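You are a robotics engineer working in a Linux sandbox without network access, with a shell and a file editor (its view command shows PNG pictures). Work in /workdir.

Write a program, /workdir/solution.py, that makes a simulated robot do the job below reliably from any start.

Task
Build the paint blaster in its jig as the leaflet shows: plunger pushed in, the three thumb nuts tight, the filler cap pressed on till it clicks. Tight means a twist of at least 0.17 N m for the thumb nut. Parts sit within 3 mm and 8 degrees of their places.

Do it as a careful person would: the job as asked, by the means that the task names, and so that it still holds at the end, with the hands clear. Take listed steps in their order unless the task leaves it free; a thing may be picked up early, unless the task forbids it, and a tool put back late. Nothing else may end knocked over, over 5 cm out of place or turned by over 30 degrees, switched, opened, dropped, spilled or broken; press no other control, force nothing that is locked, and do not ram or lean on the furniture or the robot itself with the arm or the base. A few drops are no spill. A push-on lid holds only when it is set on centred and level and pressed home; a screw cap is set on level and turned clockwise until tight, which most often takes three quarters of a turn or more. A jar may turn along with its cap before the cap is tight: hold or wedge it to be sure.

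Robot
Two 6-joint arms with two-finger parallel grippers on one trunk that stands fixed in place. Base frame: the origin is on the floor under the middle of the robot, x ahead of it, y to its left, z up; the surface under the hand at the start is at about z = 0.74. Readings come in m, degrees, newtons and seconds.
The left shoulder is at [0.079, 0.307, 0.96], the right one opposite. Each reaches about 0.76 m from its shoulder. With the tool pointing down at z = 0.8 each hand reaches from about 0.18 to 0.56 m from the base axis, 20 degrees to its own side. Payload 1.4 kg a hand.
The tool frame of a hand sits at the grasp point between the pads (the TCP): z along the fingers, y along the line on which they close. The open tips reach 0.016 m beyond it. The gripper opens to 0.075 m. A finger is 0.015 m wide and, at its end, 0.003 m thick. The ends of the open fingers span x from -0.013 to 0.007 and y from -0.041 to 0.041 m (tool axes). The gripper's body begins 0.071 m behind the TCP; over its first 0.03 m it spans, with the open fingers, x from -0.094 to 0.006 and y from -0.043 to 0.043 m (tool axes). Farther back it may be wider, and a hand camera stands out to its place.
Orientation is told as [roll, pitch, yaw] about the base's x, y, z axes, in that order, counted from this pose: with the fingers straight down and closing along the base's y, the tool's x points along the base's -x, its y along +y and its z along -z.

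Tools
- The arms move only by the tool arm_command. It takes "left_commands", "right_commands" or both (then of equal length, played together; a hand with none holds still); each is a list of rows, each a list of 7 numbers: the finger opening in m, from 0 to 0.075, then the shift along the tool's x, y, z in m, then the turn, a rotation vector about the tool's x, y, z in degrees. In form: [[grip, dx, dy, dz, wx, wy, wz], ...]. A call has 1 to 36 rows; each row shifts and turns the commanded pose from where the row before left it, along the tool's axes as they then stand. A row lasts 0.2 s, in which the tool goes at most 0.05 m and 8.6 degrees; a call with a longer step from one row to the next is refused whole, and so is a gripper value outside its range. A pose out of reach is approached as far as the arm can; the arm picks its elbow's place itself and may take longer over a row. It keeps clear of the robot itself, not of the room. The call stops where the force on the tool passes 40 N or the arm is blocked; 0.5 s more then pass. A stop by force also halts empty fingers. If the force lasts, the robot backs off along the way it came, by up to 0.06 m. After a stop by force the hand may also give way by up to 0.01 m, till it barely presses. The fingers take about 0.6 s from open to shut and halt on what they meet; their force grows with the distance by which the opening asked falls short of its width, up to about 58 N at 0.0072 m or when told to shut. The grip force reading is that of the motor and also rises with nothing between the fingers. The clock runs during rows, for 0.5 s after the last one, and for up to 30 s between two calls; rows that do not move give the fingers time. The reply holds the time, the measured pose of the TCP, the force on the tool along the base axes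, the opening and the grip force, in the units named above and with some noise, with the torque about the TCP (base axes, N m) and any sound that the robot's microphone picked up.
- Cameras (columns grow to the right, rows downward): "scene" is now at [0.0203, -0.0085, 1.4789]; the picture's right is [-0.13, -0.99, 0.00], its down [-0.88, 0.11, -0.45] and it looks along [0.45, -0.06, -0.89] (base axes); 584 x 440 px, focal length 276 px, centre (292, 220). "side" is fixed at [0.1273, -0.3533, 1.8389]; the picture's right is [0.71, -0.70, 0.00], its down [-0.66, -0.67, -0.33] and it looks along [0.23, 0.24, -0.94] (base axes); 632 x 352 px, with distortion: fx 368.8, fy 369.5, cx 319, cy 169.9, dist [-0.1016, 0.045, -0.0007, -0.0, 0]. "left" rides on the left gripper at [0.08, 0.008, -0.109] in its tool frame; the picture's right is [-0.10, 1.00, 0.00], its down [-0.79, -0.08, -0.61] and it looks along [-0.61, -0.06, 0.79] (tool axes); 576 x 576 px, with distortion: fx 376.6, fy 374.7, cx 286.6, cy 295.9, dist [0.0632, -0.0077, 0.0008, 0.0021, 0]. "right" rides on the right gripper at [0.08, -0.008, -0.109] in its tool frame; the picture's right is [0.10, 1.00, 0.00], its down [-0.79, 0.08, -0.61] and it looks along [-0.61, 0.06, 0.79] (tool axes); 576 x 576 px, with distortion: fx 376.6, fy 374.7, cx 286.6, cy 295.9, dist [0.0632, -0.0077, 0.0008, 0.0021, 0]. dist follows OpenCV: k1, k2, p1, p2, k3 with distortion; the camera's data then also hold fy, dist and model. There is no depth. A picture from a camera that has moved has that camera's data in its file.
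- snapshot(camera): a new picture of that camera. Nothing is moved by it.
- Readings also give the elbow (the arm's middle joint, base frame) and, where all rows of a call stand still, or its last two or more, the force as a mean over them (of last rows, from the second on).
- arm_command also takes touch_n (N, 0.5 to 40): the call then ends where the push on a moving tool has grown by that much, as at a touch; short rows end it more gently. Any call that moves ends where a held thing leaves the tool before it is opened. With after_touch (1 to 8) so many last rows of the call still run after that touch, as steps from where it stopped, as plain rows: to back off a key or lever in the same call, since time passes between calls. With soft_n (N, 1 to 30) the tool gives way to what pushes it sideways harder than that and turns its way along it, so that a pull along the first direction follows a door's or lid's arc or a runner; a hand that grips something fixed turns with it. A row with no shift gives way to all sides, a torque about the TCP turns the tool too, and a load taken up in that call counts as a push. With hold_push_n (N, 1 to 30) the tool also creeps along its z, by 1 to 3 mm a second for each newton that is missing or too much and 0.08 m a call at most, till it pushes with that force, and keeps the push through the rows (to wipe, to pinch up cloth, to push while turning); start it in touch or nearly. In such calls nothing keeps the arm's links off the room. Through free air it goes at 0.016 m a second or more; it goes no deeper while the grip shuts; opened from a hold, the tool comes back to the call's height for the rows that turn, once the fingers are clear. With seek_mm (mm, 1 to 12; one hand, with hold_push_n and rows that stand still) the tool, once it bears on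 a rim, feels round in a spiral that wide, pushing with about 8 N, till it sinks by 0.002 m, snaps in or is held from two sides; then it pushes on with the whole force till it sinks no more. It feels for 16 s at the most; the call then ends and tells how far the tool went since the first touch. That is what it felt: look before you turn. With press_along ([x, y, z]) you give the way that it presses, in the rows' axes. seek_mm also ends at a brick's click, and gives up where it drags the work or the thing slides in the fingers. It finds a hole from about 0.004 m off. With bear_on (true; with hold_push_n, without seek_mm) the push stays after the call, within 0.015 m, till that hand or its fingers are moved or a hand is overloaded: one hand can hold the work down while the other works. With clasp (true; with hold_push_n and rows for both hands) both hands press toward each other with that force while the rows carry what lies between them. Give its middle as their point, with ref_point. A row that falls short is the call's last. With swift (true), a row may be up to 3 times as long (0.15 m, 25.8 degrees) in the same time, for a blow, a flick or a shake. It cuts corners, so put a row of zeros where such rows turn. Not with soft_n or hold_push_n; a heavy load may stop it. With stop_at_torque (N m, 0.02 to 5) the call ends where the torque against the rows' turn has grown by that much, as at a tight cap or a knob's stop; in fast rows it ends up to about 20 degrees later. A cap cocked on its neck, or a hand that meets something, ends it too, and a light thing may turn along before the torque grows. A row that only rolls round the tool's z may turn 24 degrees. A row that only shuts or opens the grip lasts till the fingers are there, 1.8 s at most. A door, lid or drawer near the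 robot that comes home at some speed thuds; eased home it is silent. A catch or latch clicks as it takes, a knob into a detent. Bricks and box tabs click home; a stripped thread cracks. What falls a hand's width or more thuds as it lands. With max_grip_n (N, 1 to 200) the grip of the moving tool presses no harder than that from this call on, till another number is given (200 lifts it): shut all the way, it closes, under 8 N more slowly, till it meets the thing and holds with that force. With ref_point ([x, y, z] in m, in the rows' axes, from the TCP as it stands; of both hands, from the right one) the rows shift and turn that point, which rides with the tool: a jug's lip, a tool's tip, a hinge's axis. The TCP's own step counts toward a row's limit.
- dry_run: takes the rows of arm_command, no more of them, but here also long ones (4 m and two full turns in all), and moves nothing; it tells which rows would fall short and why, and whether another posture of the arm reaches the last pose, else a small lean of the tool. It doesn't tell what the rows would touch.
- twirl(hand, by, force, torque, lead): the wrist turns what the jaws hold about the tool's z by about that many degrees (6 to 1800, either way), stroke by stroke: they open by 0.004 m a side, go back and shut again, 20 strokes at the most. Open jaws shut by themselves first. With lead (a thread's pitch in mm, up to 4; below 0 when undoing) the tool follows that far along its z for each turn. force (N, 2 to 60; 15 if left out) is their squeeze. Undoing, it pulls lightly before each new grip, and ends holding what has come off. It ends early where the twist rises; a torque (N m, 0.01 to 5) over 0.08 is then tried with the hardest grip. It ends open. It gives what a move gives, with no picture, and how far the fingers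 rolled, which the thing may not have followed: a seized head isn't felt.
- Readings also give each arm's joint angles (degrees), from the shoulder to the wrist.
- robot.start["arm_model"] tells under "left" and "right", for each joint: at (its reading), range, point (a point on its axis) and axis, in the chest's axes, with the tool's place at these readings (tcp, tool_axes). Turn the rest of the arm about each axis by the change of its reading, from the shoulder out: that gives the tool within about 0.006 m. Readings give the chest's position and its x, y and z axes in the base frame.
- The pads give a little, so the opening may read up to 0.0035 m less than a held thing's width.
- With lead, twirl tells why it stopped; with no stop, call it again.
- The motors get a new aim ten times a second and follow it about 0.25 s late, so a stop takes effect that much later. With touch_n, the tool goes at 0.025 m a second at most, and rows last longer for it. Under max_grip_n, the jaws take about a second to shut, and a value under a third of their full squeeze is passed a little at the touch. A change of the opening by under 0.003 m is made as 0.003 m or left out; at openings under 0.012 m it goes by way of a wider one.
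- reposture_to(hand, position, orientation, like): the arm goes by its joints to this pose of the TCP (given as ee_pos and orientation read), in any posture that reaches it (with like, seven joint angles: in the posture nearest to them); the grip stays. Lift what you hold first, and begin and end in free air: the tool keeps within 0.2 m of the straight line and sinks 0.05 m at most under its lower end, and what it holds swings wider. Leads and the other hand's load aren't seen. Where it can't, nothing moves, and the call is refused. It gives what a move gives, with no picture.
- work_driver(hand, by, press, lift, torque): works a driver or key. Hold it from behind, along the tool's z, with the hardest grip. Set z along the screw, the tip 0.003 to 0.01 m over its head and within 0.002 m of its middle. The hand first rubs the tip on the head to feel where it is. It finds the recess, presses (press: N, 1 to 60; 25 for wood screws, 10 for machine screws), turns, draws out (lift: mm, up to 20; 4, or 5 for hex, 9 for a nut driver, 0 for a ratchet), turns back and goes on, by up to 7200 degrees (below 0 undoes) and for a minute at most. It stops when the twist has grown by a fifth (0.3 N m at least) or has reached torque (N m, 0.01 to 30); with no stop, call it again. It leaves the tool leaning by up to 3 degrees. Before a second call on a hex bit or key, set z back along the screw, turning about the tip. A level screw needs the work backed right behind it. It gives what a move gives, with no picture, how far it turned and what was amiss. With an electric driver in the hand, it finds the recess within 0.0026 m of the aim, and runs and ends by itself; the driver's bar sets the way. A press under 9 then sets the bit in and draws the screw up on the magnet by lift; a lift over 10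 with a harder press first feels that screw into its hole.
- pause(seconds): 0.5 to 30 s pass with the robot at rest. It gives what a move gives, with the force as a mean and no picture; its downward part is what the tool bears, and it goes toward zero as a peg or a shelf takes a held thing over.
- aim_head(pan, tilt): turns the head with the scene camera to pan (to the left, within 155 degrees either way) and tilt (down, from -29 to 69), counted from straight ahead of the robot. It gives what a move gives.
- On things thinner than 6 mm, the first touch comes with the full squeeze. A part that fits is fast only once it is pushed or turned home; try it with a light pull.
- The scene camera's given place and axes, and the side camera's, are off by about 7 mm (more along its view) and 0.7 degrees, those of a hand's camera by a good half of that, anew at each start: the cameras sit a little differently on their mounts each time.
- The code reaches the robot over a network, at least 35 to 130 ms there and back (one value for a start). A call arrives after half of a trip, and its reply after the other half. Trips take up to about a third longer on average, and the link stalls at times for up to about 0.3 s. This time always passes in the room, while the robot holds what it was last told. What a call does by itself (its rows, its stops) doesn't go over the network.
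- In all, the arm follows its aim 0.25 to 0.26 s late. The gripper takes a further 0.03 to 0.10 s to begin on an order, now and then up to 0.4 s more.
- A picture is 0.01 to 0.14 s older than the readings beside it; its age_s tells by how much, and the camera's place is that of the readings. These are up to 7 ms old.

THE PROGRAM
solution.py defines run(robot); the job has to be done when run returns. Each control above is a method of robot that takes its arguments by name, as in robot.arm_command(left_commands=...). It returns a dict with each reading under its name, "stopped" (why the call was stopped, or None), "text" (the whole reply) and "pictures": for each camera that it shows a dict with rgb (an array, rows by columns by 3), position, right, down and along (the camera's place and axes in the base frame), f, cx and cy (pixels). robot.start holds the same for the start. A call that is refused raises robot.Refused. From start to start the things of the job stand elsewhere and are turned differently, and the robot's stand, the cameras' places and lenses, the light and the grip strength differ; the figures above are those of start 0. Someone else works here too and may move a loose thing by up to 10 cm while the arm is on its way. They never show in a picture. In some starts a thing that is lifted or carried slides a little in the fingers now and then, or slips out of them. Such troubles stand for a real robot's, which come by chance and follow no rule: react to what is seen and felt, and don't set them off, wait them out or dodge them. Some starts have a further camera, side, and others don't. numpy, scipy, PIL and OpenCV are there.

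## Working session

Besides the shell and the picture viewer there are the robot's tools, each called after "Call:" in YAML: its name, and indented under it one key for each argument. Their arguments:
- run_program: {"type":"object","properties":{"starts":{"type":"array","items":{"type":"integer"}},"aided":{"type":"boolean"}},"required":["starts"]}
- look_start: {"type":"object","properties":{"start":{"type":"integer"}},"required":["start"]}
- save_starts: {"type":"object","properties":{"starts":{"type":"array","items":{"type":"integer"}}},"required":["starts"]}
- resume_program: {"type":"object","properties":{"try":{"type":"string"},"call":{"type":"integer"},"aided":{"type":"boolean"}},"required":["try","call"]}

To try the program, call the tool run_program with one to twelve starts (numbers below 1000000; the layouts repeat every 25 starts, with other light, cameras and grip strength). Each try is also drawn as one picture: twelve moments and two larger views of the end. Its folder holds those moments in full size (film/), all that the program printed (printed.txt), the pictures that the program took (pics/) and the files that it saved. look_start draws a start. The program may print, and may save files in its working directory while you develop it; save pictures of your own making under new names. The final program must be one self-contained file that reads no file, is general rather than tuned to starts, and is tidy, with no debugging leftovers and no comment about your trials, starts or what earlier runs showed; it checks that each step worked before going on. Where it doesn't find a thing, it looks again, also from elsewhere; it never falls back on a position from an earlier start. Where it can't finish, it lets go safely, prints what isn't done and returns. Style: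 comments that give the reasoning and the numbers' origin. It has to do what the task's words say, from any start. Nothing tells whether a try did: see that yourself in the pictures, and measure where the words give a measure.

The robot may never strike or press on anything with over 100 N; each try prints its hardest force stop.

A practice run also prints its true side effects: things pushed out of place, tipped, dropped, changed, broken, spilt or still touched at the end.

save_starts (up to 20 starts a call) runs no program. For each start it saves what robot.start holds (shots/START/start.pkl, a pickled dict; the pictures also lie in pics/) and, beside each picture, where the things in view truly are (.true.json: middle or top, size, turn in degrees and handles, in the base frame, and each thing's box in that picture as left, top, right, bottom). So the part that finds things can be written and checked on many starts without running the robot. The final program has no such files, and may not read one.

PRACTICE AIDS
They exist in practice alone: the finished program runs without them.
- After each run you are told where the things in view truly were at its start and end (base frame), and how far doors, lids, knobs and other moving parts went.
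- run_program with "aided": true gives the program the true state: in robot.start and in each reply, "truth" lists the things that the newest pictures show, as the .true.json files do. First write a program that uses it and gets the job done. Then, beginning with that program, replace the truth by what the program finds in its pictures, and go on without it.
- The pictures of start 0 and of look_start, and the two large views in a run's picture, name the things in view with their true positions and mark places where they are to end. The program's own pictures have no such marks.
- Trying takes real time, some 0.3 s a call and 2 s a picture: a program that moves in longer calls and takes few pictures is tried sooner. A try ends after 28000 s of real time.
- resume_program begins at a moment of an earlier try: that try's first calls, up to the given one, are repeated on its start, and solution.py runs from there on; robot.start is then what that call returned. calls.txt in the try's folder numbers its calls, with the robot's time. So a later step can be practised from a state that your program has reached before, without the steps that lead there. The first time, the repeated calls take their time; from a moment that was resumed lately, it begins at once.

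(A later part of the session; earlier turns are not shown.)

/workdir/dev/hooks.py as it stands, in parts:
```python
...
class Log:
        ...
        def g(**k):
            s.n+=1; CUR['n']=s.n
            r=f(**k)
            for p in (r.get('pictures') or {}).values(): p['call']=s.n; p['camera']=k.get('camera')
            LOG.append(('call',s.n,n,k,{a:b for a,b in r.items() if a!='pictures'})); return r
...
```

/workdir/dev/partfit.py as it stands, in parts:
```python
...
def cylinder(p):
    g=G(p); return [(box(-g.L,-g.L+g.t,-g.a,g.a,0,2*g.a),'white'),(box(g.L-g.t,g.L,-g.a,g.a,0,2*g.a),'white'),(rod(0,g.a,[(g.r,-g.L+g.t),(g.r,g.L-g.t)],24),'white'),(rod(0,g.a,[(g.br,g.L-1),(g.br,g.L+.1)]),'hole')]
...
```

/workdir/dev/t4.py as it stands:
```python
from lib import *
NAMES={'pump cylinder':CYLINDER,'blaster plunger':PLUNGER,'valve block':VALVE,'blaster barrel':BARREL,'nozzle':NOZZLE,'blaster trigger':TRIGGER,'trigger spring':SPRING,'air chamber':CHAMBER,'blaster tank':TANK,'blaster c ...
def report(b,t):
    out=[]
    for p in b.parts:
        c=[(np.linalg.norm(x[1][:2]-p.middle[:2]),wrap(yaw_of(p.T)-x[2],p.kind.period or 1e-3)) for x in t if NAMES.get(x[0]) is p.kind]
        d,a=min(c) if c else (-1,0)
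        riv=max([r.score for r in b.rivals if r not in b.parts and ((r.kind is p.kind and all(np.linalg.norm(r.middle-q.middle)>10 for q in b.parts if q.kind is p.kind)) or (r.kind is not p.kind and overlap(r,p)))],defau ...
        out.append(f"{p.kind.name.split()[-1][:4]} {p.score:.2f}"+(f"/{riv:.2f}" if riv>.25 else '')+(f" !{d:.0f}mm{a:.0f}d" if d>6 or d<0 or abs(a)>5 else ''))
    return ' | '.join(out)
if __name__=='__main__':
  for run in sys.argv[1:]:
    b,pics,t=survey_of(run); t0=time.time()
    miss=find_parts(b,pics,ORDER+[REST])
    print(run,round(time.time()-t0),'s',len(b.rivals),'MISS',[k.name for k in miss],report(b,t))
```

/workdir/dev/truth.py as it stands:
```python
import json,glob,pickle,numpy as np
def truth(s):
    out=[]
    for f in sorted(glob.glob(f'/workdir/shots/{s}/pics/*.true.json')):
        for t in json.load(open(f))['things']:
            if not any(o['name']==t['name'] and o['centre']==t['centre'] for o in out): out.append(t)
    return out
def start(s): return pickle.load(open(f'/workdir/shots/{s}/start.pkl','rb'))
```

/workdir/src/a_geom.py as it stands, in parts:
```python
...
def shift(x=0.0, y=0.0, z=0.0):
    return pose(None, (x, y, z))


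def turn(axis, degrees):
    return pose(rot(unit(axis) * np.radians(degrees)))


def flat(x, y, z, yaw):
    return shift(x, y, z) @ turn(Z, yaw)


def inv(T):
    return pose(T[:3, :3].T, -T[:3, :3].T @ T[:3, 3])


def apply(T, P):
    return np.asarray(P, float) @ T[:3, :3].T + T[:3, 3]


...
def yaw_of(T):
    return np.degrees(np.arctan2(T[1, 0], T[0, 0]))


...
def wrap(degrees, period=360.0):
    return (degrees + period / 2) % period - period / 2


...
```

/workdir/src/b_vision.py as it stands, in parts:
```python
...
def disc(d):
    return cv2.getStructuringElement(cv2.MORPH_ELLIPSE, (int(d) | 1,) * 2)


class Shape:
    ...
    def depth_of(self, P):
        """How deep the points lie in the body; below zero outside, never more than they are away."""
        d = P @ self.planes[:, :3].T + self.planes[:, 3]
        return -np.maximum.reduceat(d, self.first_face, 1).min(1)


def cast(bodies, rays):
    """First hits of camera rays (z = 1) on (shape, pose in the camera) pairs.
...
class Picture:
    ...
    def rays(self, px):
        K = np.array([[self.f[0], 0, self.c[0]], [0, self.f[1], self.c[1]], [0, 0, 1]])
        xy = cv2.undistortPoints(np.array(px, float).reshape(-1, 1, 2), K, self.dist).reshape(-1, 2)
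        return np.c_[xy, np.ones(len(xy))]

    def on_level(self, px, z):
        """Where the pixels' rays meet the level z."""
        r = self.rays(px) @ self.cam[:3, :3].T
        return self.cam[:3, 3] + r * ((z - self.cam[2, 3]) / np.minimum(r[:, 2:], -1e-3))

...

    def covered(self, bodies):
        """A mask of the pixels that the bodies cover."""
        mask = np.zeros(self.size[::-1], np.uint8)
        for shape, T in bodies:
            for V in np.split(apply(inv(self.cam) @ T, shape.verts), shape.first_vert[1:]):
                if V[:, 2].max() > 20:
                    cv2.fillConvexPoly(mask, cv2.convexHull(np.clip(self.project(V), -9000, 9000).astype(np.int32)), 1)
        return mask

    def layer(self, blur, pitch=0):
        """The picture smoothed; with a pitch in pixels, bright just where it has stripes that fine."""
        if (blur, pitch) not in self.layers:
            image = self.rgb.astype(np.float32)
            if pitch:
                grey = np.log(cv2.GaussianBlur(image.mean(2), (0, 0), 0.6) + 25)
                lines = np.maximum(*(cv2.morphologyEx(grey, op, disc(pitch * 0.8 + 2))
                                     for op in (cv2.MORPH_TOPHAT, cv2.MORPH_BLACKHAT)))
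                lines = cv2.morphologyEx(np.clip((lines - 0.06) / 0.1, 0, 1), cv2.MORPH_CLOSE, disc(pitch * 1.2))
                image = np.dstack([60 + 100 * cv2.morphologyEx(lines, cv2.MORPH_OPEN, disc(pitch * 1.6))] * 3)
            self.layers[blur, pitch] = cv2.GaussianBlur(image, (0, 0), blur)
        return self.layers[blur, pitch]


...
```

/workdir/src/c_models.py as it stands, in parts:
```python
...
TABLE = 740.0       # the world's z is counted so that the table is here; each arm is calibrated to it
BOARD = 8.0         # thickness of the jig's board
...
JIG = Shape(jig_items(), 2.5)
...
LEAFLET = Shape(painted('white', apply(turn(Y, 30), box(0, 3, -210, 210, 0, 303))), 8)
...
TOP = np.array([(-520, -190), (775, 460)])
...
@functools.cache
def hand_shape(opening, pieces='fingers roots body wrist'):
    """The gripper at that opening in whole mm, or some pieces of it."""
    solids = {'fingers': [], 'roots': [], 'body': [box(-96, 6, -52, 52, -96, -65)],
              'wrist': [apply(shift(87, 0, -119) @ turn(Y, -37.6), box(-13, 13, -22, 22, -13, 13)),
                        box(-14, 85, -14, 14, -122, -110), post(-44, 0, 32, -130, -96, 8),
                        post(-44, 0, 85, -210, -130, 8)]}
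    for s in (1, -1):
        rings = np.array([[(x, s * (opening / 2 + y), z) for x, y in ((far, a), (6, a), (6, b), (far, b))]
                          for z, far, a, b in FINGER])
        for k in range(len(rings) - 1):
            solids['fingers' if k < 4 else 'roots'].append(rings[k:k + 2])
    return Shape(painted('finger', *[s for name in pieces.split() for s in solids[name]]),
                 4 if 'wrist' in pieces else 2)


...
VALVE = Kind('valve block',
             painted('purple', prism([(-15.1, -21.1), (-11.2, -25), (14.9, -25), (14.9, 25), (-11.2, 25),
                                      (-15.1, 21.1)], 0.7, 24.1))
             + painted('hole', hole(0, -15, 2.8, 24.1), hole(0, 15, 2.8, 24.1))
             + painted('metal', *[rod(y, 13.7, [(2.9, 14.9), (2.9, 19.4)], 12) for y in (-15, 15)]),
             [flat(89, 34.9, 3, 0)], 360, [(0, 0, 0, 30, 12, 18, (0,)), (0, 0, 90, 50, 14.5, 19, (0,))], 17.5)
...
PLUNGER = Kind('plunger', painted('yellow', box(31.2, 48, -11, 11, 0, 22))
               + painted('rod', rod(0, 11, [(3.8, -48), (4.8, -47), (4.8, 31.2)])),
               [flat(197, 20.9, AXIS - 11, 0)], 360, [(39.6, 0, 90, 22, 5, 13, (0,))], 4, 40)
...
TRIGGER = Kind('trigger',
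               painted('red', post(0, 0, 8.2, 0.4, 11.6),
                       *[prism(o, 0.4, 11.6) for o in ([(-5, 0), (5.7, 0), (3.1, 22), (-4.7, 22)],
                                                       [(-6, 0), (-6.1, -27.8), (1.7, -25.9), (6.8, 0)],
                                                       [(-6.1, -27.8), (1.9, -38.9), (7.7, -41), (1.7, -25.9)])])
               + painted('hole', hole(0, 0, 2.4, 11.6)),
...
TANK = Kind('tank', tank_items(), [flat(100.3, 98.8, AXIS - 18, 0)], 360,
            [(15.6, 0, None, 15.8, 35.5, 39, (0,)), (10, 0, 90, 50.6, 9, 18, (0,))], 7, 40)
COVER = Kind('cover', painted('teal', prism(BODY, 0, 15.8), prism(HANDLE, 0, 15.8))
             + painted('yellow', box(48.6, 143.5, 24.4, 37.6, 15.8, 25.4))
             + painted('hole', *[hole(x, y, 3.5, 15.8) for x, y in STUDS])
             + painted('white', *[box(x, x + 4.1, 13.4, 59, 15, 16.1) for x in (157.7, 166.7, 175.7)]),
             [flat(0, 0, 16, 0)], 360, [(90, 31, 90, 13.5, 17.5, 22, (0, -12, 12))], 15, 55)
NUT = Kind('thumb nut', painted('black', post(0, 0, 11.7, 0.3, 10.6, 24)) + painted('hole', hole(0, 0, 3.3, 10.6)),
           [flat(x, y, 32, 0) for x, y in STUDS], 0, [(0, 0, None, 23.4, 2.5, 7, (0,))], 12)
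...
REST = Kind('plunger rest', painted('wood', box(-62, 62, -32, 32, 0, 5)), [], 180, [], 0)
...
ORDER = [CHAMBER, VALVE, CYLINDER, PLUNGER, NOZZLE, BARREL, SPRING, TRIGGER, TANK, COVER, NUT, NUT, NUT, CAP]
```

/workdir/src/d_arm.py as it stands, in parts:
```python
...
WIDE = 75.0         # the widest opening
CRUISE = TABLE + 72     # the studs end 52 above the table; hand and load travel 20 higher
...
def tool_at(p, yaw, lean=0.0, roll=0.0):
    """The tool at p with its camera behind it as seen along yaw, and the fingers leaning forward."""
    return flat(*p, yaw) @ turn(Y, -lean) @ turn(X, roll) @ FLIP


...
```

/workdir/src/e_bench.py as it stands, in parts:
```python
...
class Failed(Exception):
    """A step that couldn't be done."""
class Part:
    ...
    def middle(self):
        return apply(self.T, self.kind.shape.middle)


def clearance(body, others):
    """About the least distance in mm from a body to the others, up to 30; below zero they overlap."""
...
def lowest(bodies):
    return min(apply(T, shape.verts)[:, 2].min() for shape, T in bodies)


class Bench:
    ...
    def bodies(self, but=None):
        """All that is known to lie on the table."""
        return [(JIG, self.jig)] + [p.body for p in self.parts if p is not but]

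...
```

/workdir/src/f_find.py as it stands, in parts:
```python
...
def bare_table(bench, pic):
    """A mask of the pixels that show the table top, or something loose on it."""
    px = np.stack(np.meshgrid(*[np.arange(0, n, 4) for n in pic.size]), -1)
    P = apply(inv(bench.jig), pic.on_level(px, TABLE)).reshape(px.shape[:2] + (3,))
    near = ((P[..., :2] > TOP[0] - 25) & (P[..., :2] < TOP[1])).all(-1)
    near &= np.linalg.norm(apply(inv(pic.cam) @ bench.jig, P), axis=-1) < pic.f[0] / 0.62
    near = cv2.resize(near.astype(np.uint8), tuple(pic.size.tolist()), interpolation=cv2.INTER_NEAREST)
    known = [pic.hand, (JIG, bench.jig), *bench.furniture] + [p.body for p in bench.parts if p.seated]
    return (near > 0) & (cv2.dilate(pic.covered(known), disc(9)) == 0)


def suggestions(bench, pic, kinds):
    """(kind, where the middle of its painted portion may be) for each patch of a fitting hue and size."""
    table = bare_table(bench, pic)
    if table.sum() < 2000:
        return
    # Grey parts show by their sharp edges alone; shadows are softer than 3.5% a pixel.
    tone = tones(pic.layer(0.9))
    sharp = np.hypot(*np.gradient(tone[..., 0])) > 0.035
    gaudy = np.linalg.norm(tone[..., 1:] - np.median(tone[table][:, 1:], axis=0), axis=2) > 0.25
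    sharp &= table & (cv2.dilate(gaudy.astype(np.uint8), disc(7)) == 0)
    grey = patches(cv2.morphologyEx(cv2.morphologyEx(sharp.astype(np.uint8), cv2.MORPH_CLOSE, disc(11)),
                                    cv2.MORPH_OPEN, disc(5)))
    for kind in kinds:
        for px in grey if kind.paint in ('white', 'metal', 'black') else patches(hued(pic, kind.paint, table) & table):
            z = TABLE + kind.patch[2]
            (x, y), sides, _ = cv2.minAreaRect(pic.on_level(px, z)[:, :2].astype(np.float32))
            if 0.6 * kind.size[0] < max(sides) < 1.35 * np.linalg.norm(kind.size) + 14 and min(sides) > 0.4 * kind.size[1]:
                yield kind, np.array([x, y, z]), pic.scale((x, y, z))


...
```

View /workdir/tmp/a.png

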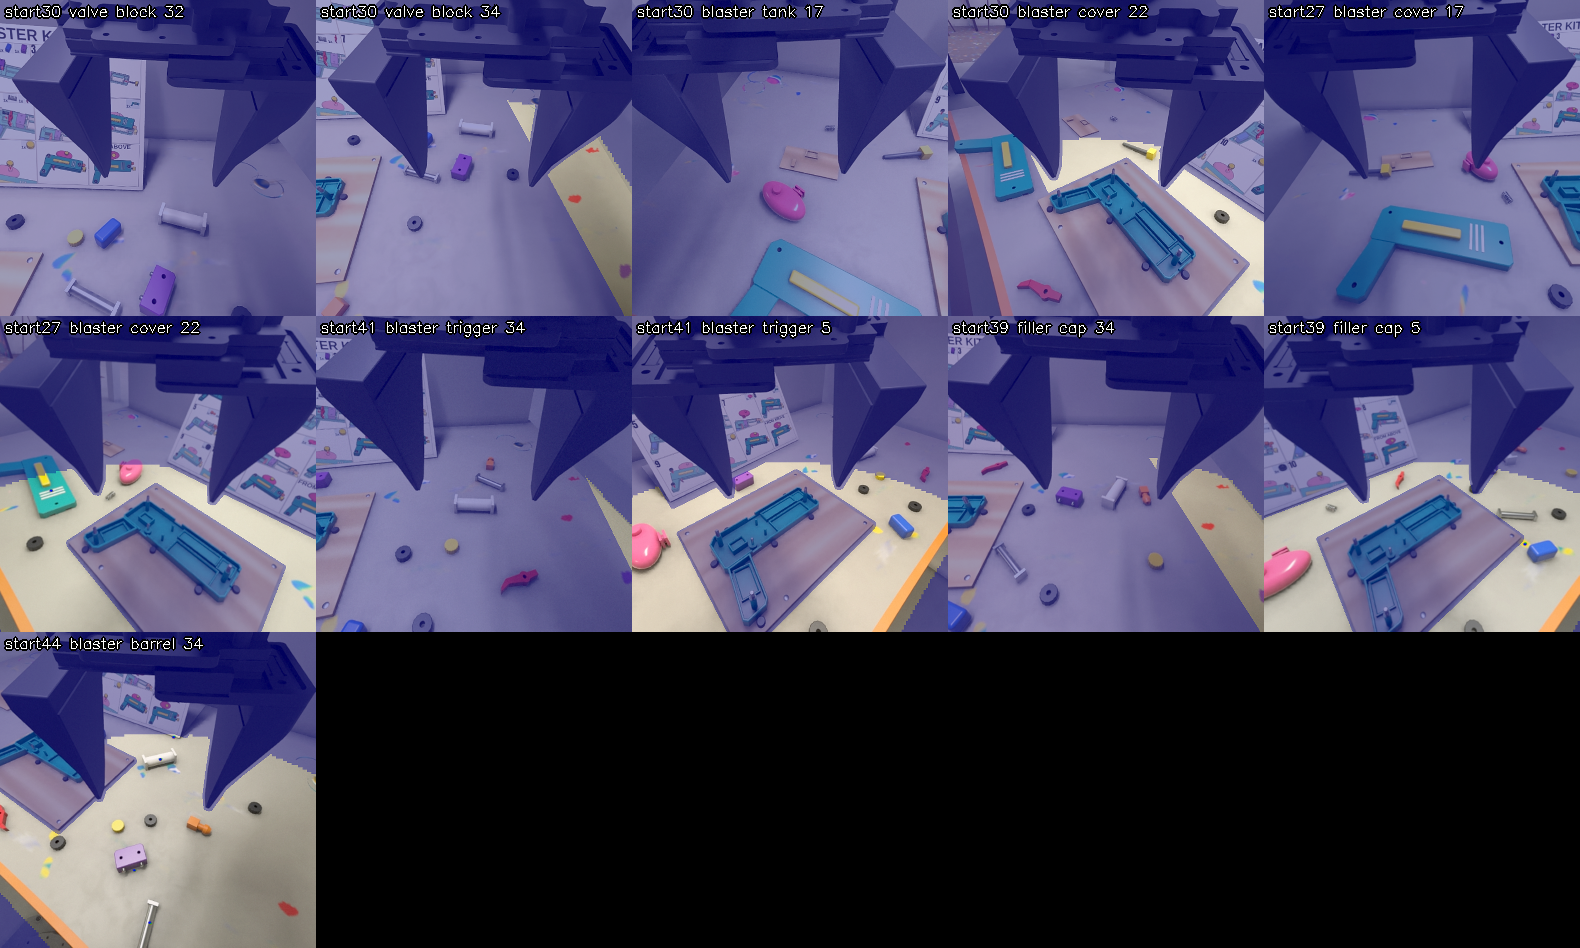

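```bash
cd /workdir; python - <<'EOF'
p='/workdir/src/b_vision.py'; s=open(p).read()
a=s.index('    def covered('); b=s.index('    def layer(')
s=s[:a]+s[b:]
open(p,'w').write(s)
p='/workdir/src/f_find.py'; s=open(p).read()
a=s.index('    px = np.stack(np.meshgrid'); b=s.index('def suggestions(')
s=s[:a]+'''    px = np.stack(np.meshgrid(*[np.arange(2, n, 4) for n in pic.size]), -1)
    P = pic.on_level(px, TABLE)
    place = apply(inv(bench.jig), P)[:, :2]
    # Beyond 600 mm a pixel is too coarse for the small parts.
    bare = ((place > TOP[0] - 25) & (place < TOP[1])).all(1) & (np.linalg.norm(P - pic.cam[:3, 3], axis=1) < 600)
    known = [pic.hand, (JIG, bench.jig), *bench.furniture] + [p.body for p in bench.parts if p.seated]
    bare[bare] = cast([(shape, inv(pic.cam) @ T) for shape, T in known], pic.rays(px)[bare])[3] < 0
    bare = cv2.resize(bare.reshape(px.shape[:2]).astype(np.uint8), pic.size.tolist(), interpolation=cv2.INTER_NEAREST)
    return cv2.erode(bare, disc(9)) > 0


'''+s[b:]
open(p,'w').write(s)
EOF
cd dev; python t4.py 013_start27 013_start30 013_start34 013_start37 013_start39 013_start41 013_start44
```

```text
013_start27 30 s 41 MISS [] cham 0.80 | nut 0.78/0.32 | nut 0.77/0.32 | nut 0.75/0.32 | cap 0.74 | cyli 0.69/0.42 | trig 0.68 | nozz 0.67 | rest 0.65 !-1mm0d | cove 0.61/0.33 | plun 0.60/0.42 !7mm1d | bloc 0.58 | tank 0.57/0.35 | barr 0.56/0.42 | spri 0.37/0.27
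013_start30 28 s 38 MISS [] nut 0.83/0.33 | nut 0.81/0.33 | cham 0.79 | nut 0.78/0.33 | cyli 0.76/0.48 | rest 0.74 | trig 0.73 | cap 0.73/0.39 | nozz 0.67/0.39 | plun 0.66/0.50 | barr 0.64/0.50 | tank 0.61/0.29 | spri 0.58/0.33 | bloc 0.58/0.36 | cove 0.26/0.38 !53mm-0d
013_start34 30 s 52 MISS [] cap 0.79/0.43 | cham 0.79 | trig 0.77 | nut 0.75/0.36 | nut 0.75/0.36 | rest 0.73 | nut 0.70/0.36 | nozz 0.68/0.43 | cyli 0.67/0.46 | barr 0.66/0.46 | cove 0.64/0.25 | tank 0.59/0.28 | bloc 0.58 | plun 0.53/0.42 !4mm6d | spri 0.51/0.36
013_start37 34 s 55 MISS [] nut 0.81/0.26 | nut 0.80/0.26 | nut 0.79/0.26 | cap 0.74/0.37 | cham 0.74/0.34 | trig 0.71 | barr 0.70/0.50 | cyli 0.68/0.46 !5mm-179d | rest 0.67 | bloc 0.66 | cove 0.62 | nozz 0.61/0.36 | tank 0.58/0.33 | plun 0.46/0.50 | spri 0.41/0.32 !3mm18d
013_start39 30 s 39 MISS [] nut 0.82/0.27 | nut 0.79/0.27 | cap 0.77/0.46 | nut 0.74/0.27 | rest 0.71 !-1mm0d | cyli 0.70/0.40 | trig 0.70 | cham 0.68 | barr 0.67/0.50 | plun 0.61/0.50 | tank 0.61/0.30 | nozz 0.61/0.46 | bloc 0.56/0.29 | cove 0.53/0.39 | spri 0.37/0.31
013_start41 26 s 35 MISS ['thumb nut'] cham 0.82 | nut 0.80/0.28 | nut 0.80/0.28 | cap 0.73/0.41 | trig 0.71 | cyli 0.69/0.43 !2mm180d | bloc 0.69 | barr 0.67/0.43 | nozz 0.67/0.41 | cove 0.59 | rest 0.57 !-1mm0d | tank 0.57/0.31 | spri 0.55/0.28 !6mm13d | plun 0.52/0.36 !8mm2d
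013_start44 34 s 54 MISS [] nut 0.79/0.30 | nut 0.78/0.30 | nut 0.76/0.30 | cyli 0.73/0.39 | cap 0.73/0.27 | trig 0.72 | cham 0.71 | nozz 0.65 | rest 0.62 !6mm0d | bloc 0.61/0.31 | plun 0.59/0.48 | tank 0.56/0.34 !7mm-1d | cove 0.53 !8mm-0d | spri 0.50/0.38 | barr 0.42/0.48 !514mm76d
```

```bash
cd /workdir; python - <<'EOF'
p='/workdir/src/c_models.py'; s=open(p).read()
s=s.replace("[(15.6, 0, None, 15.8, 35.5, 39, (0,)), (10, 0, 90, 50.6, 9, 18, (0,))], 7, 40)","[(-11.3, -31.5, 0, 22.2, 18.5, 23, (0,)), (0, 0, 90, 51.8, 10, 18, (0,))], 7, 40)")
open(p,'w').write(s)
EOF
cat > src/g_plan.py <<'EOF'
# ---------------------------------------------------------------------------------------------
# Planning grasps. Pointing down, a hand reaches only 490 mm from its foot, and parts lie up to
# 700 away; so the fingers may lean about the line on which they close, which leaves the pads flat.
# ---------------------------------------------------------------------------------------------
LEANS = (0, 10, 20, 28, 35, 41, 46, -12, -24)
# The plunger is lowered into the muzzle's notch with its tip 5 mm short of the cylinder.
STROKE = 48.0


class Grasp:
    """A way to hold a part: T is the tool's pose in the part's frame."""

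    def __init__(self, kind, grip, yaw, lean, along):
        x, y, _, self.width, tips, bear, _ = grip
        self.kind, self.lean = kind, lean
        T = tool_at((0, 0, 0), 0, lean)
        pad = apply(T, [(u, 0, z) for z in np.arange(16, -9, -1.0)
                        for u in np.arange(6, np.interp(-z, (-16, 8), (-4.9, -26.7)), -1.0)])
        bearing = pad[pad[:, 2] - pad[:, 2].min() < 2 * (bear - tips)]
        self.T = flat(x, y, tips, yaw) @ shift(along - bearing[:, 0].mean(), 0, -pad[:, 2].min()) @ T
        self.cost = (lean / 32) ** 2 + abs(along) / 40 + 0.3 * kind.grips.index(grip) + 0.2 * (lean < 0)

    def hand(self, T, spare):
        """The hand on a part at T, opened by `spare` mm more than the part is wide."""
        return hand_shape(round(min(self.width + spare, WIDE))), T @ self.T

    @functools.cached_property
    def possible(self):
        """The open fingers touch no other piece of the part, and the camera stays off the table."""
        hand = self.hand(np.eye(4), 5)
        return (clearance(hand, [(self.kind.shape, np.eye(4))]) > 1
                and lowest([(hand_shape(0, 'body wrist'), self.T)]) > 10)


@functools.cache
def grasps_of(kind):
    return sorted([Grasp(kind, grip, yaw, lean, along) for grip in kind.grips for lean in LEANS for along in grip[6]
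                   for yaw in (range(0, 360, 15) if grip[2] is None else (grip[2] - 90, grip[2] + 90))],
                  key=lambda g: g.cost)


def strain(arm, T):
    """A cost for working at T and at cruising height above it; infinite out of reach."""
    slack = min(arm.slack(T), arm.slack(shift(z=max(15.0, CRUISE + 20 - T[2, 3])) @ T))
    return np.inf if slack < 0 else 1.5 * max(0.0, 1 - slack / 14) ** 2


def room_for(bench, grasp, T, spare, part, rises=(0, 8, 20, 40)):
    """The hand's clearance on its way down to a part at T."""
    things, least = bench.bodies(but=part), 30.0
    for rise in rises:
        hand = grasp.hand(shift(z=rise) @ T, spare)
        # The leaflet and the robot's plate are known less well than the parts.
        least = min(least, clearance(hand, things), clearance(hand, bench.furniture) - 12)
        if least <= 0:
            break
    return least


def pick_cost(bench, grasp, T, part):
    """The cost of taking the part at T, and how much wider than it the fingers should come down."""
    spares = [s for s in (24, 16, 10) if grasp.width + s < WIDE + 6 or s == 10]
    for spare in spares:
        room = room_for(bench, grasp, T, spare, part)
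        if room > 4 or (spare == 10 and room > 1):
            return 0.3 * spares.index(spare) + max(0.0, 4 - room) / 4, spare
    return np.inf, 0


def stations(kind, seat):
    """The poses that a part passes in the jig, the first one being reached from above."""
    if kind is PLUNGER:
        return [seat @ shift(STROKE), seat]
    if kind is NUT:
        return [seat, seat @ turn(Z, -STROKE_TURN / 2), seat @ turn(Z, STROKE_TURN / 2)]
    return [seat]


STROKE_TURN = 50.0


def seatings(bench, part, seat):
    """All ways to hold the part in its seat, as (cost, arm, grasp, the seat turned as its form allows)."""
    kind, ways = part.kind, []
    for grasp in grasps_of(kind):
        for T in [seat @ turn(Z, a) for a in range(0, 360, kind.period or 360)]:
            costs = [max(strain(arm, S @ grasp.T) for S in stations(kind, T)) for arm in bench.arms]
            if min(costs) < np.inf and grasp.possible:
                room = min(room_for(bench, grasp, S, 4, part) for S in stations(kind, T))
                if room > 0.3:
                    ways += [(grasp.cost + c + max(0.0, 3 - room) / 3, arm, grasp, T)
                             for c, arm in zip(costs, bench.arms) if c < np.inf]
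    return sorted(ways, key=lambda w: w[0])


def takings(bench, part, T, ways, limit=np.inf):
    """The cheapest of the ways that can also take the part at T: (cost, way, pose, spare), or None."""
    # A round part may be taken from any side.
    poses = [T @ turn(Z, a) for a in range(0, 360, 360 if part.kind.period else 20)]
    best = None
    for way in ways:
        if way[0] >= limit:
            break
        for cost, k in sorted((way[0] + strain(way[1], P @ way[2].T), k) for k, P in enumerate(poses)):
            if cost >= limit:
                break
            extra, spare = pick_cost(bench, way[2], poses[k], part)
            if cost + extra < limit:
                limit = cost + extra
                best = limit, way, poses[k], spare
    return best


def free_spots(bench, part):
    """Places on the table with room round them, the ones near the jig first."""
    things = bench.bodies(but=part) + bench.furniture[1:]
    spots = apply(bench.jig, [(x, y, -BOARD) for x in range(-400, 621, 30) for y in range(-150, 231, 30)])
    edge = np.minimum(apply(inv(bench.jig), spots)[:, :2] - TOP[0], 1e3).min(1)
    room = np.min([-shape.depth_of(apply(inv(T), spots + (0, 0, 4))) for shape, T in things] + [edge + 10], axis=0)
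    spots = spots[room > 0.6 * part.kind.shape.radius + 18]
    return spots[np.argsort(np.linalg.norm(spots - apply(bench.jig, (100, 0, 0)), axis=1))]


def staging(bench, part, ways):
    """A plan to lay the part down where it is easy to take: a taking whose way ends on the table."""
    kind, best, limit = part.kind, None, np.inf
    fetches = []
    for grasp in grasps_of(kind):
        for arm in bench.arms:
            if len(fetches) < 14 and strain(arm, part.T @ grasp.T) < np.inf and grasp.possible:
                taking = takings(bench, part, part.T, [(grasp.cost / 2, arm, grasp, None)])
                fetches += [taking] if taking else []
    level = inv(flat(*part.middle[:2], TABLE, yaw_of(part.T))) @ part.T
    for spot in free_spots(bench, part)[::2][:45]:
        for yaw in range(0, 360, 20):
            T = flat(*spot, yaw) @ level
            for cost, (_, arm, grasp, _), P, spare in sorted(fetches, key=lambda f: f[0])[:6]:
                S = T @ inv(part.T) @ P
                cost += ways[0][0] + strain(arm, S @ grasp.T) + np.linalg.norm(spot - part.middle) / 1500
                if cost > limit - 0.05 or clearance((kind.shape, T), bench.bodies(but=part)) < 12:
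                    continue
                cost += pick_cost(bench, grasp, S, part)[0] - ways[0][0]
                then = takings(bench, part, T, ways[:4], limit - cost - 0.05) if cost < limit else None
                if then:
                    limit = cost + then[0]
                    best = limit, (cost, arm, grasp, S), P, spare
    return best


def plan(bench, part, seat):
    """The next taking of the part, and whether it leads to the seat or only to a better place."""
    ways = seatings(bench, part, seat)
    if not ways:
        raise Failed(f'no hand can set the {part.kind.name} in its place')
    direct = takings(bench, part, part.T, ways)
    # Laying a part down and taking it again is worth about as much as a lean of 35 degrees.
    if direct is None or direct[0] > ways[0][0] + 1.3:
        staged = staging(bench, part, ways)
        if staged and (direct is None or staged[0] + 0.8 < direct[0]):
            return staged, False
    if direct is None:
        raise Failed(f'the {part.kind.name} is out of reach')
    return direct, True
EOF
cat > dev/t5.py <<'EOF'
from t4 import *
from truth import *
OFF={VALVE:(-2.4,0),TRIGGER:(-1,9.5),TANK:(0,5.2),COVER:(-103.5,5)}
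def true_bench(s):
    r=type('R',(),{})(); r.start=start(s); b=Bench(r); t=truth(s); S=[x for x in t if 'shell' in x['name']][0]['centre']
    b.jig=flat(S[0]*1000,S[1]*1000,748,-90)@shift(-103.5,5,0); b.furniture.append((LEAFLET,b.jig@flat(105,260,-8,90)))
    for x in t:
        k=NAMES.get(x['name'])
        if k: b.parts.append(Part(k,flat(x['centre'][0]*1000,x['centre'][1]*1000,740,x['yaw'])@shift(*OFF.get(k,(0,0)))))
    return b
if __name__=='__main__':
  for s in eval(sys.argv[1]):
    b=true_bench(s); out=[]; t0=time.time()
    for i,k in enumerate(ORDER):
        seat=b.jig@k.seats[ORDER[:i].count(k)]
        p=next((p for p in b.parts if p.kind is k and not p.seated),None)
        if p is None: p=Part(k,seat); b.parts.append(p); p.seated=True; continue
        o=k.name.split()[-1][:3]+':'
        try:
            for _ in range(3):
                (c,(_,arm,g,T),P,spare),direct=plan(b,p,seat)
                o+=f"{arm.name[0].upper()}{g.lean}"+(f"({c:.1f})" if c>1.8 else '')+('' if direct else '>')
                p.T=T
                if direct: break
        except Failed as e: o+='FAIL '+str(e)[:7]
        p.T=seat; p.seated=True; out.append(o)
    print(s,round(time.time()-t0),' '.join(out),flush=True)
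EOF
cd dev; (timeout 500 python t5.py "range(0,12)" > ../tmp/o1 2>&1 &  timeout 500 python t5.py "range(12,25)" > ../tmp/o2 2>&1; wait); cat ../tmp/o1 ../tmp/o2
```

```text
0 53 cha:R28 blo:R10 cyl:R20>R0 plu:L35>R0 noz:R20 bar:R0 spr:R41(2.6) tri:FAIL the tri tan:FAIL no hand cov:L28 nut:R20 nut:R0 nut:R0 cap:R20
1 105 cha:R0 blo:R10 cyl:R0 plu:L10>R28 noz:R-24>R20 bar:R0 spr:L20 tri:FAIL the tri tan:FAIL no hand cov:R20>R0 nut:R10 nut:R0 nut:R0 cap:R10
2 51 cha:R20 blo:R28 cyl:FAIL the pum plu:L-24(2.5)>R10 noz:R20 bar:R20 spr:L20 tri:R20 tan:FAIL no hand cov:L28(2.8) nut:L20 nut:R10 nut:L20 cap:R28
3 57 cha:L35 blo:R28>L10 cyl:R41(2.5) plu:FAIL the plu noz:L35(1.9) bar:R0>L20 spr:L20 tri:FAIL the tri tan:FAIL no hand cov:L0 nut:L10 nut:L20 nut:L28 cap:L28
4 79 cha:R20 blo:R0>L10 cyl:FAIL the pum plu:L10>R10 noz:R35(1.9)>R20 bar:R10 spr:FAIL the spr tri:FAIL the tri tan:FAIL no hand cov:L10 nut:R35 nut:R0 nut:R20 cap:R28
12 76 cha:R10>L0 blo:R0>L10 cyl:R35(2.4) plu:FAIL the plu noz:L0(1.9)>R35(1.9) bar:R0>L28 spr:FAIL the spr tri:FAIL the tri tan:FAIL no hand cov:L0 nut:R0>L10 nut:L28 nut:L35 cap:FAIL the fil
13 72 cha:L-12 blo:R28 cyl:R0 plu:L20 noz:R20 bar:R-24>R10 spr:L20 tri:R20 tan:FAIL no hand cov:L0>L0 nut:L28 nut:R0 nut:L10 cap:R28
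14 35 cha:L20 blo:R10>L20 cyl:R20>R20 plu:FAIL the plu noz:R20 bar:R28(1.8) spr:FAIL the spr tri:FAIL the tri tan:FAIL no hand cov:L20 nut:L20 nut:R10 nut:R20 cap:R35(1.8)
```

```bash
cd /workdir/dev; cat > t3.py <<'EOF'
from t5 import *
import collections
D=collections.defaultdict(list)
for s in range(25):
    b=true_bench(s)
    for p in b.parts:
        if p.kind is REST: continue
        g=p.kind.grips[0]; c=apply(p.T,(g[0],g[1],0)); o=[]
        for a in b.arms:
            r=np.linalg.norm(c[:2]-a.foot[:2]); psi=abs(wrap(yaw_of(p.T)+(g[2] or 0)-90-a.bearing(c),180)) if g[2] is not None else 0
            o.append((round(r),round(psi)))
        o.sort()
        if o[0][0]>560: D[p.kind.name].append(f"{s}:{o[0][0]}/{o[0][1]}"+(f"({o[1][0]}/{o[1][1]})" if o[1][0]<690 else ''))
for k,v in D.items(): print(k,' '.join(v))
a=b.arms[0]
for lean,roll in ((20,0),(35,0),(46,0),(50,0),(46,10),(46,20),(35,25),(0,45)):
    row=[]
    for psi in (0,15,30,45,60,75,90,105):
        rs=[r for r in range(450,760,3) if a.slack(tool_at((60+r,300,755),psi,lean,-roll))>=0]
        row.append(max(rs,default=0))
    print(lean,roll,row)
EOF
python t3.py
```

```text
plunger 0:590/18 3:678/87 7:650/5 9:586/59 10:593/53 12:640/89 14:712/44 16:588/8 17:601/14 19:697/46 20:655/27 22:634/1 24:617/57
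trigger 0:601/41(654/16) 4:618/54 12:632/79 14:657/70 17:617/19(643/38) 20:580/43 21:612/71
spring 0:637/13(638/69) 4:618/69 6:590/58 8:608/44 12:640/62 14:650/42 18:605/38 21:564/89
air chamber 0:576/7 6:590/39 8:566/12 10:577/70(663/52) 19:563/49(652/72) 22:618/27
pump cylinder 3:607/37 4:603/78(662/46) 8:675/73 19:565/57(669/0) 20:585/74 22:708/26
tank 3:574/4 8:617/52 16:577/74 18:648/24(656/31) 21:592/45 22:586/6 23:605/3 24:580/25(644/84)
nozzle 4:573/46 16:654/87 22:664/29(676/25)
valve block 7:613/48 16:647/70
thumb nut 7:569/0 10:574/0(613/0) 13:579/0(607/0) 15:589/0(658/0) 21:591/0(633/0)
barrel 11:590/90 16:573/64 17:603/46 18:626/13
filler cap 12:694/0 15:609/0(627/0) 23:580/0
20 0 [564, 564, 558, 552, 543, 534, 522, 513]
35 0 [627, 624, 612, 597, 573, 543, 516, 0]
46 0 [666, 663, 648, 624, 591, 549, 504, 0]
50 0 [681, 675, 660, 636, 597, 549, 498, 0]
46 10 [663, 672, 666, 654, 630, 597, 552, 0]
46 20 [657, 672, 681, 678, 663, 639, 600, 552]
35 25 [609, 636, 651, 660, 660, 648, 627, 594]
0 45 [450, 501, 552, 600, 642, 672, 693, 699]
```

```bash
cd /workdir; ls; wc -l src/*.py dev/*.py
```

```text
dev
pics
runs
shots
solution.py
src
start0
tmp
   140 src/a_geom.py
   364 src/b_vision.py
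   161 src/c_models.py
   171 src/d_arm.py
   154 src/e_bench.py
    96 src/f_find.py
   163 src/g_plan.py
    76 dev/ba.py
     4 dev/build.py
    13 dev/cam.py
    27 dev/err2.py
    23 dev/errfit.py
    18 dev/exp_base.py
    37 dev/fingerfit.py
    20 dev/hooks.py
    35 dev/kin.py
    79 dev/lib.py
    14 dev/mont.py
   214 dev/old_vision.py
    66 dev/partfit.py
     9 dev/parts_data.py
    13 dev/rect.py
    51 dev/shellfit.py
    40 dev/shellfit2.py
    31 dev/sweep.py
     9 dev/t.py
    25 dev/t2.py
    21 dev/t3.py
    15 dev/t4.py
    27 dev/t5.py
     8 dev/truth.py
    19 dev/x_survey.py
  2143 total
```

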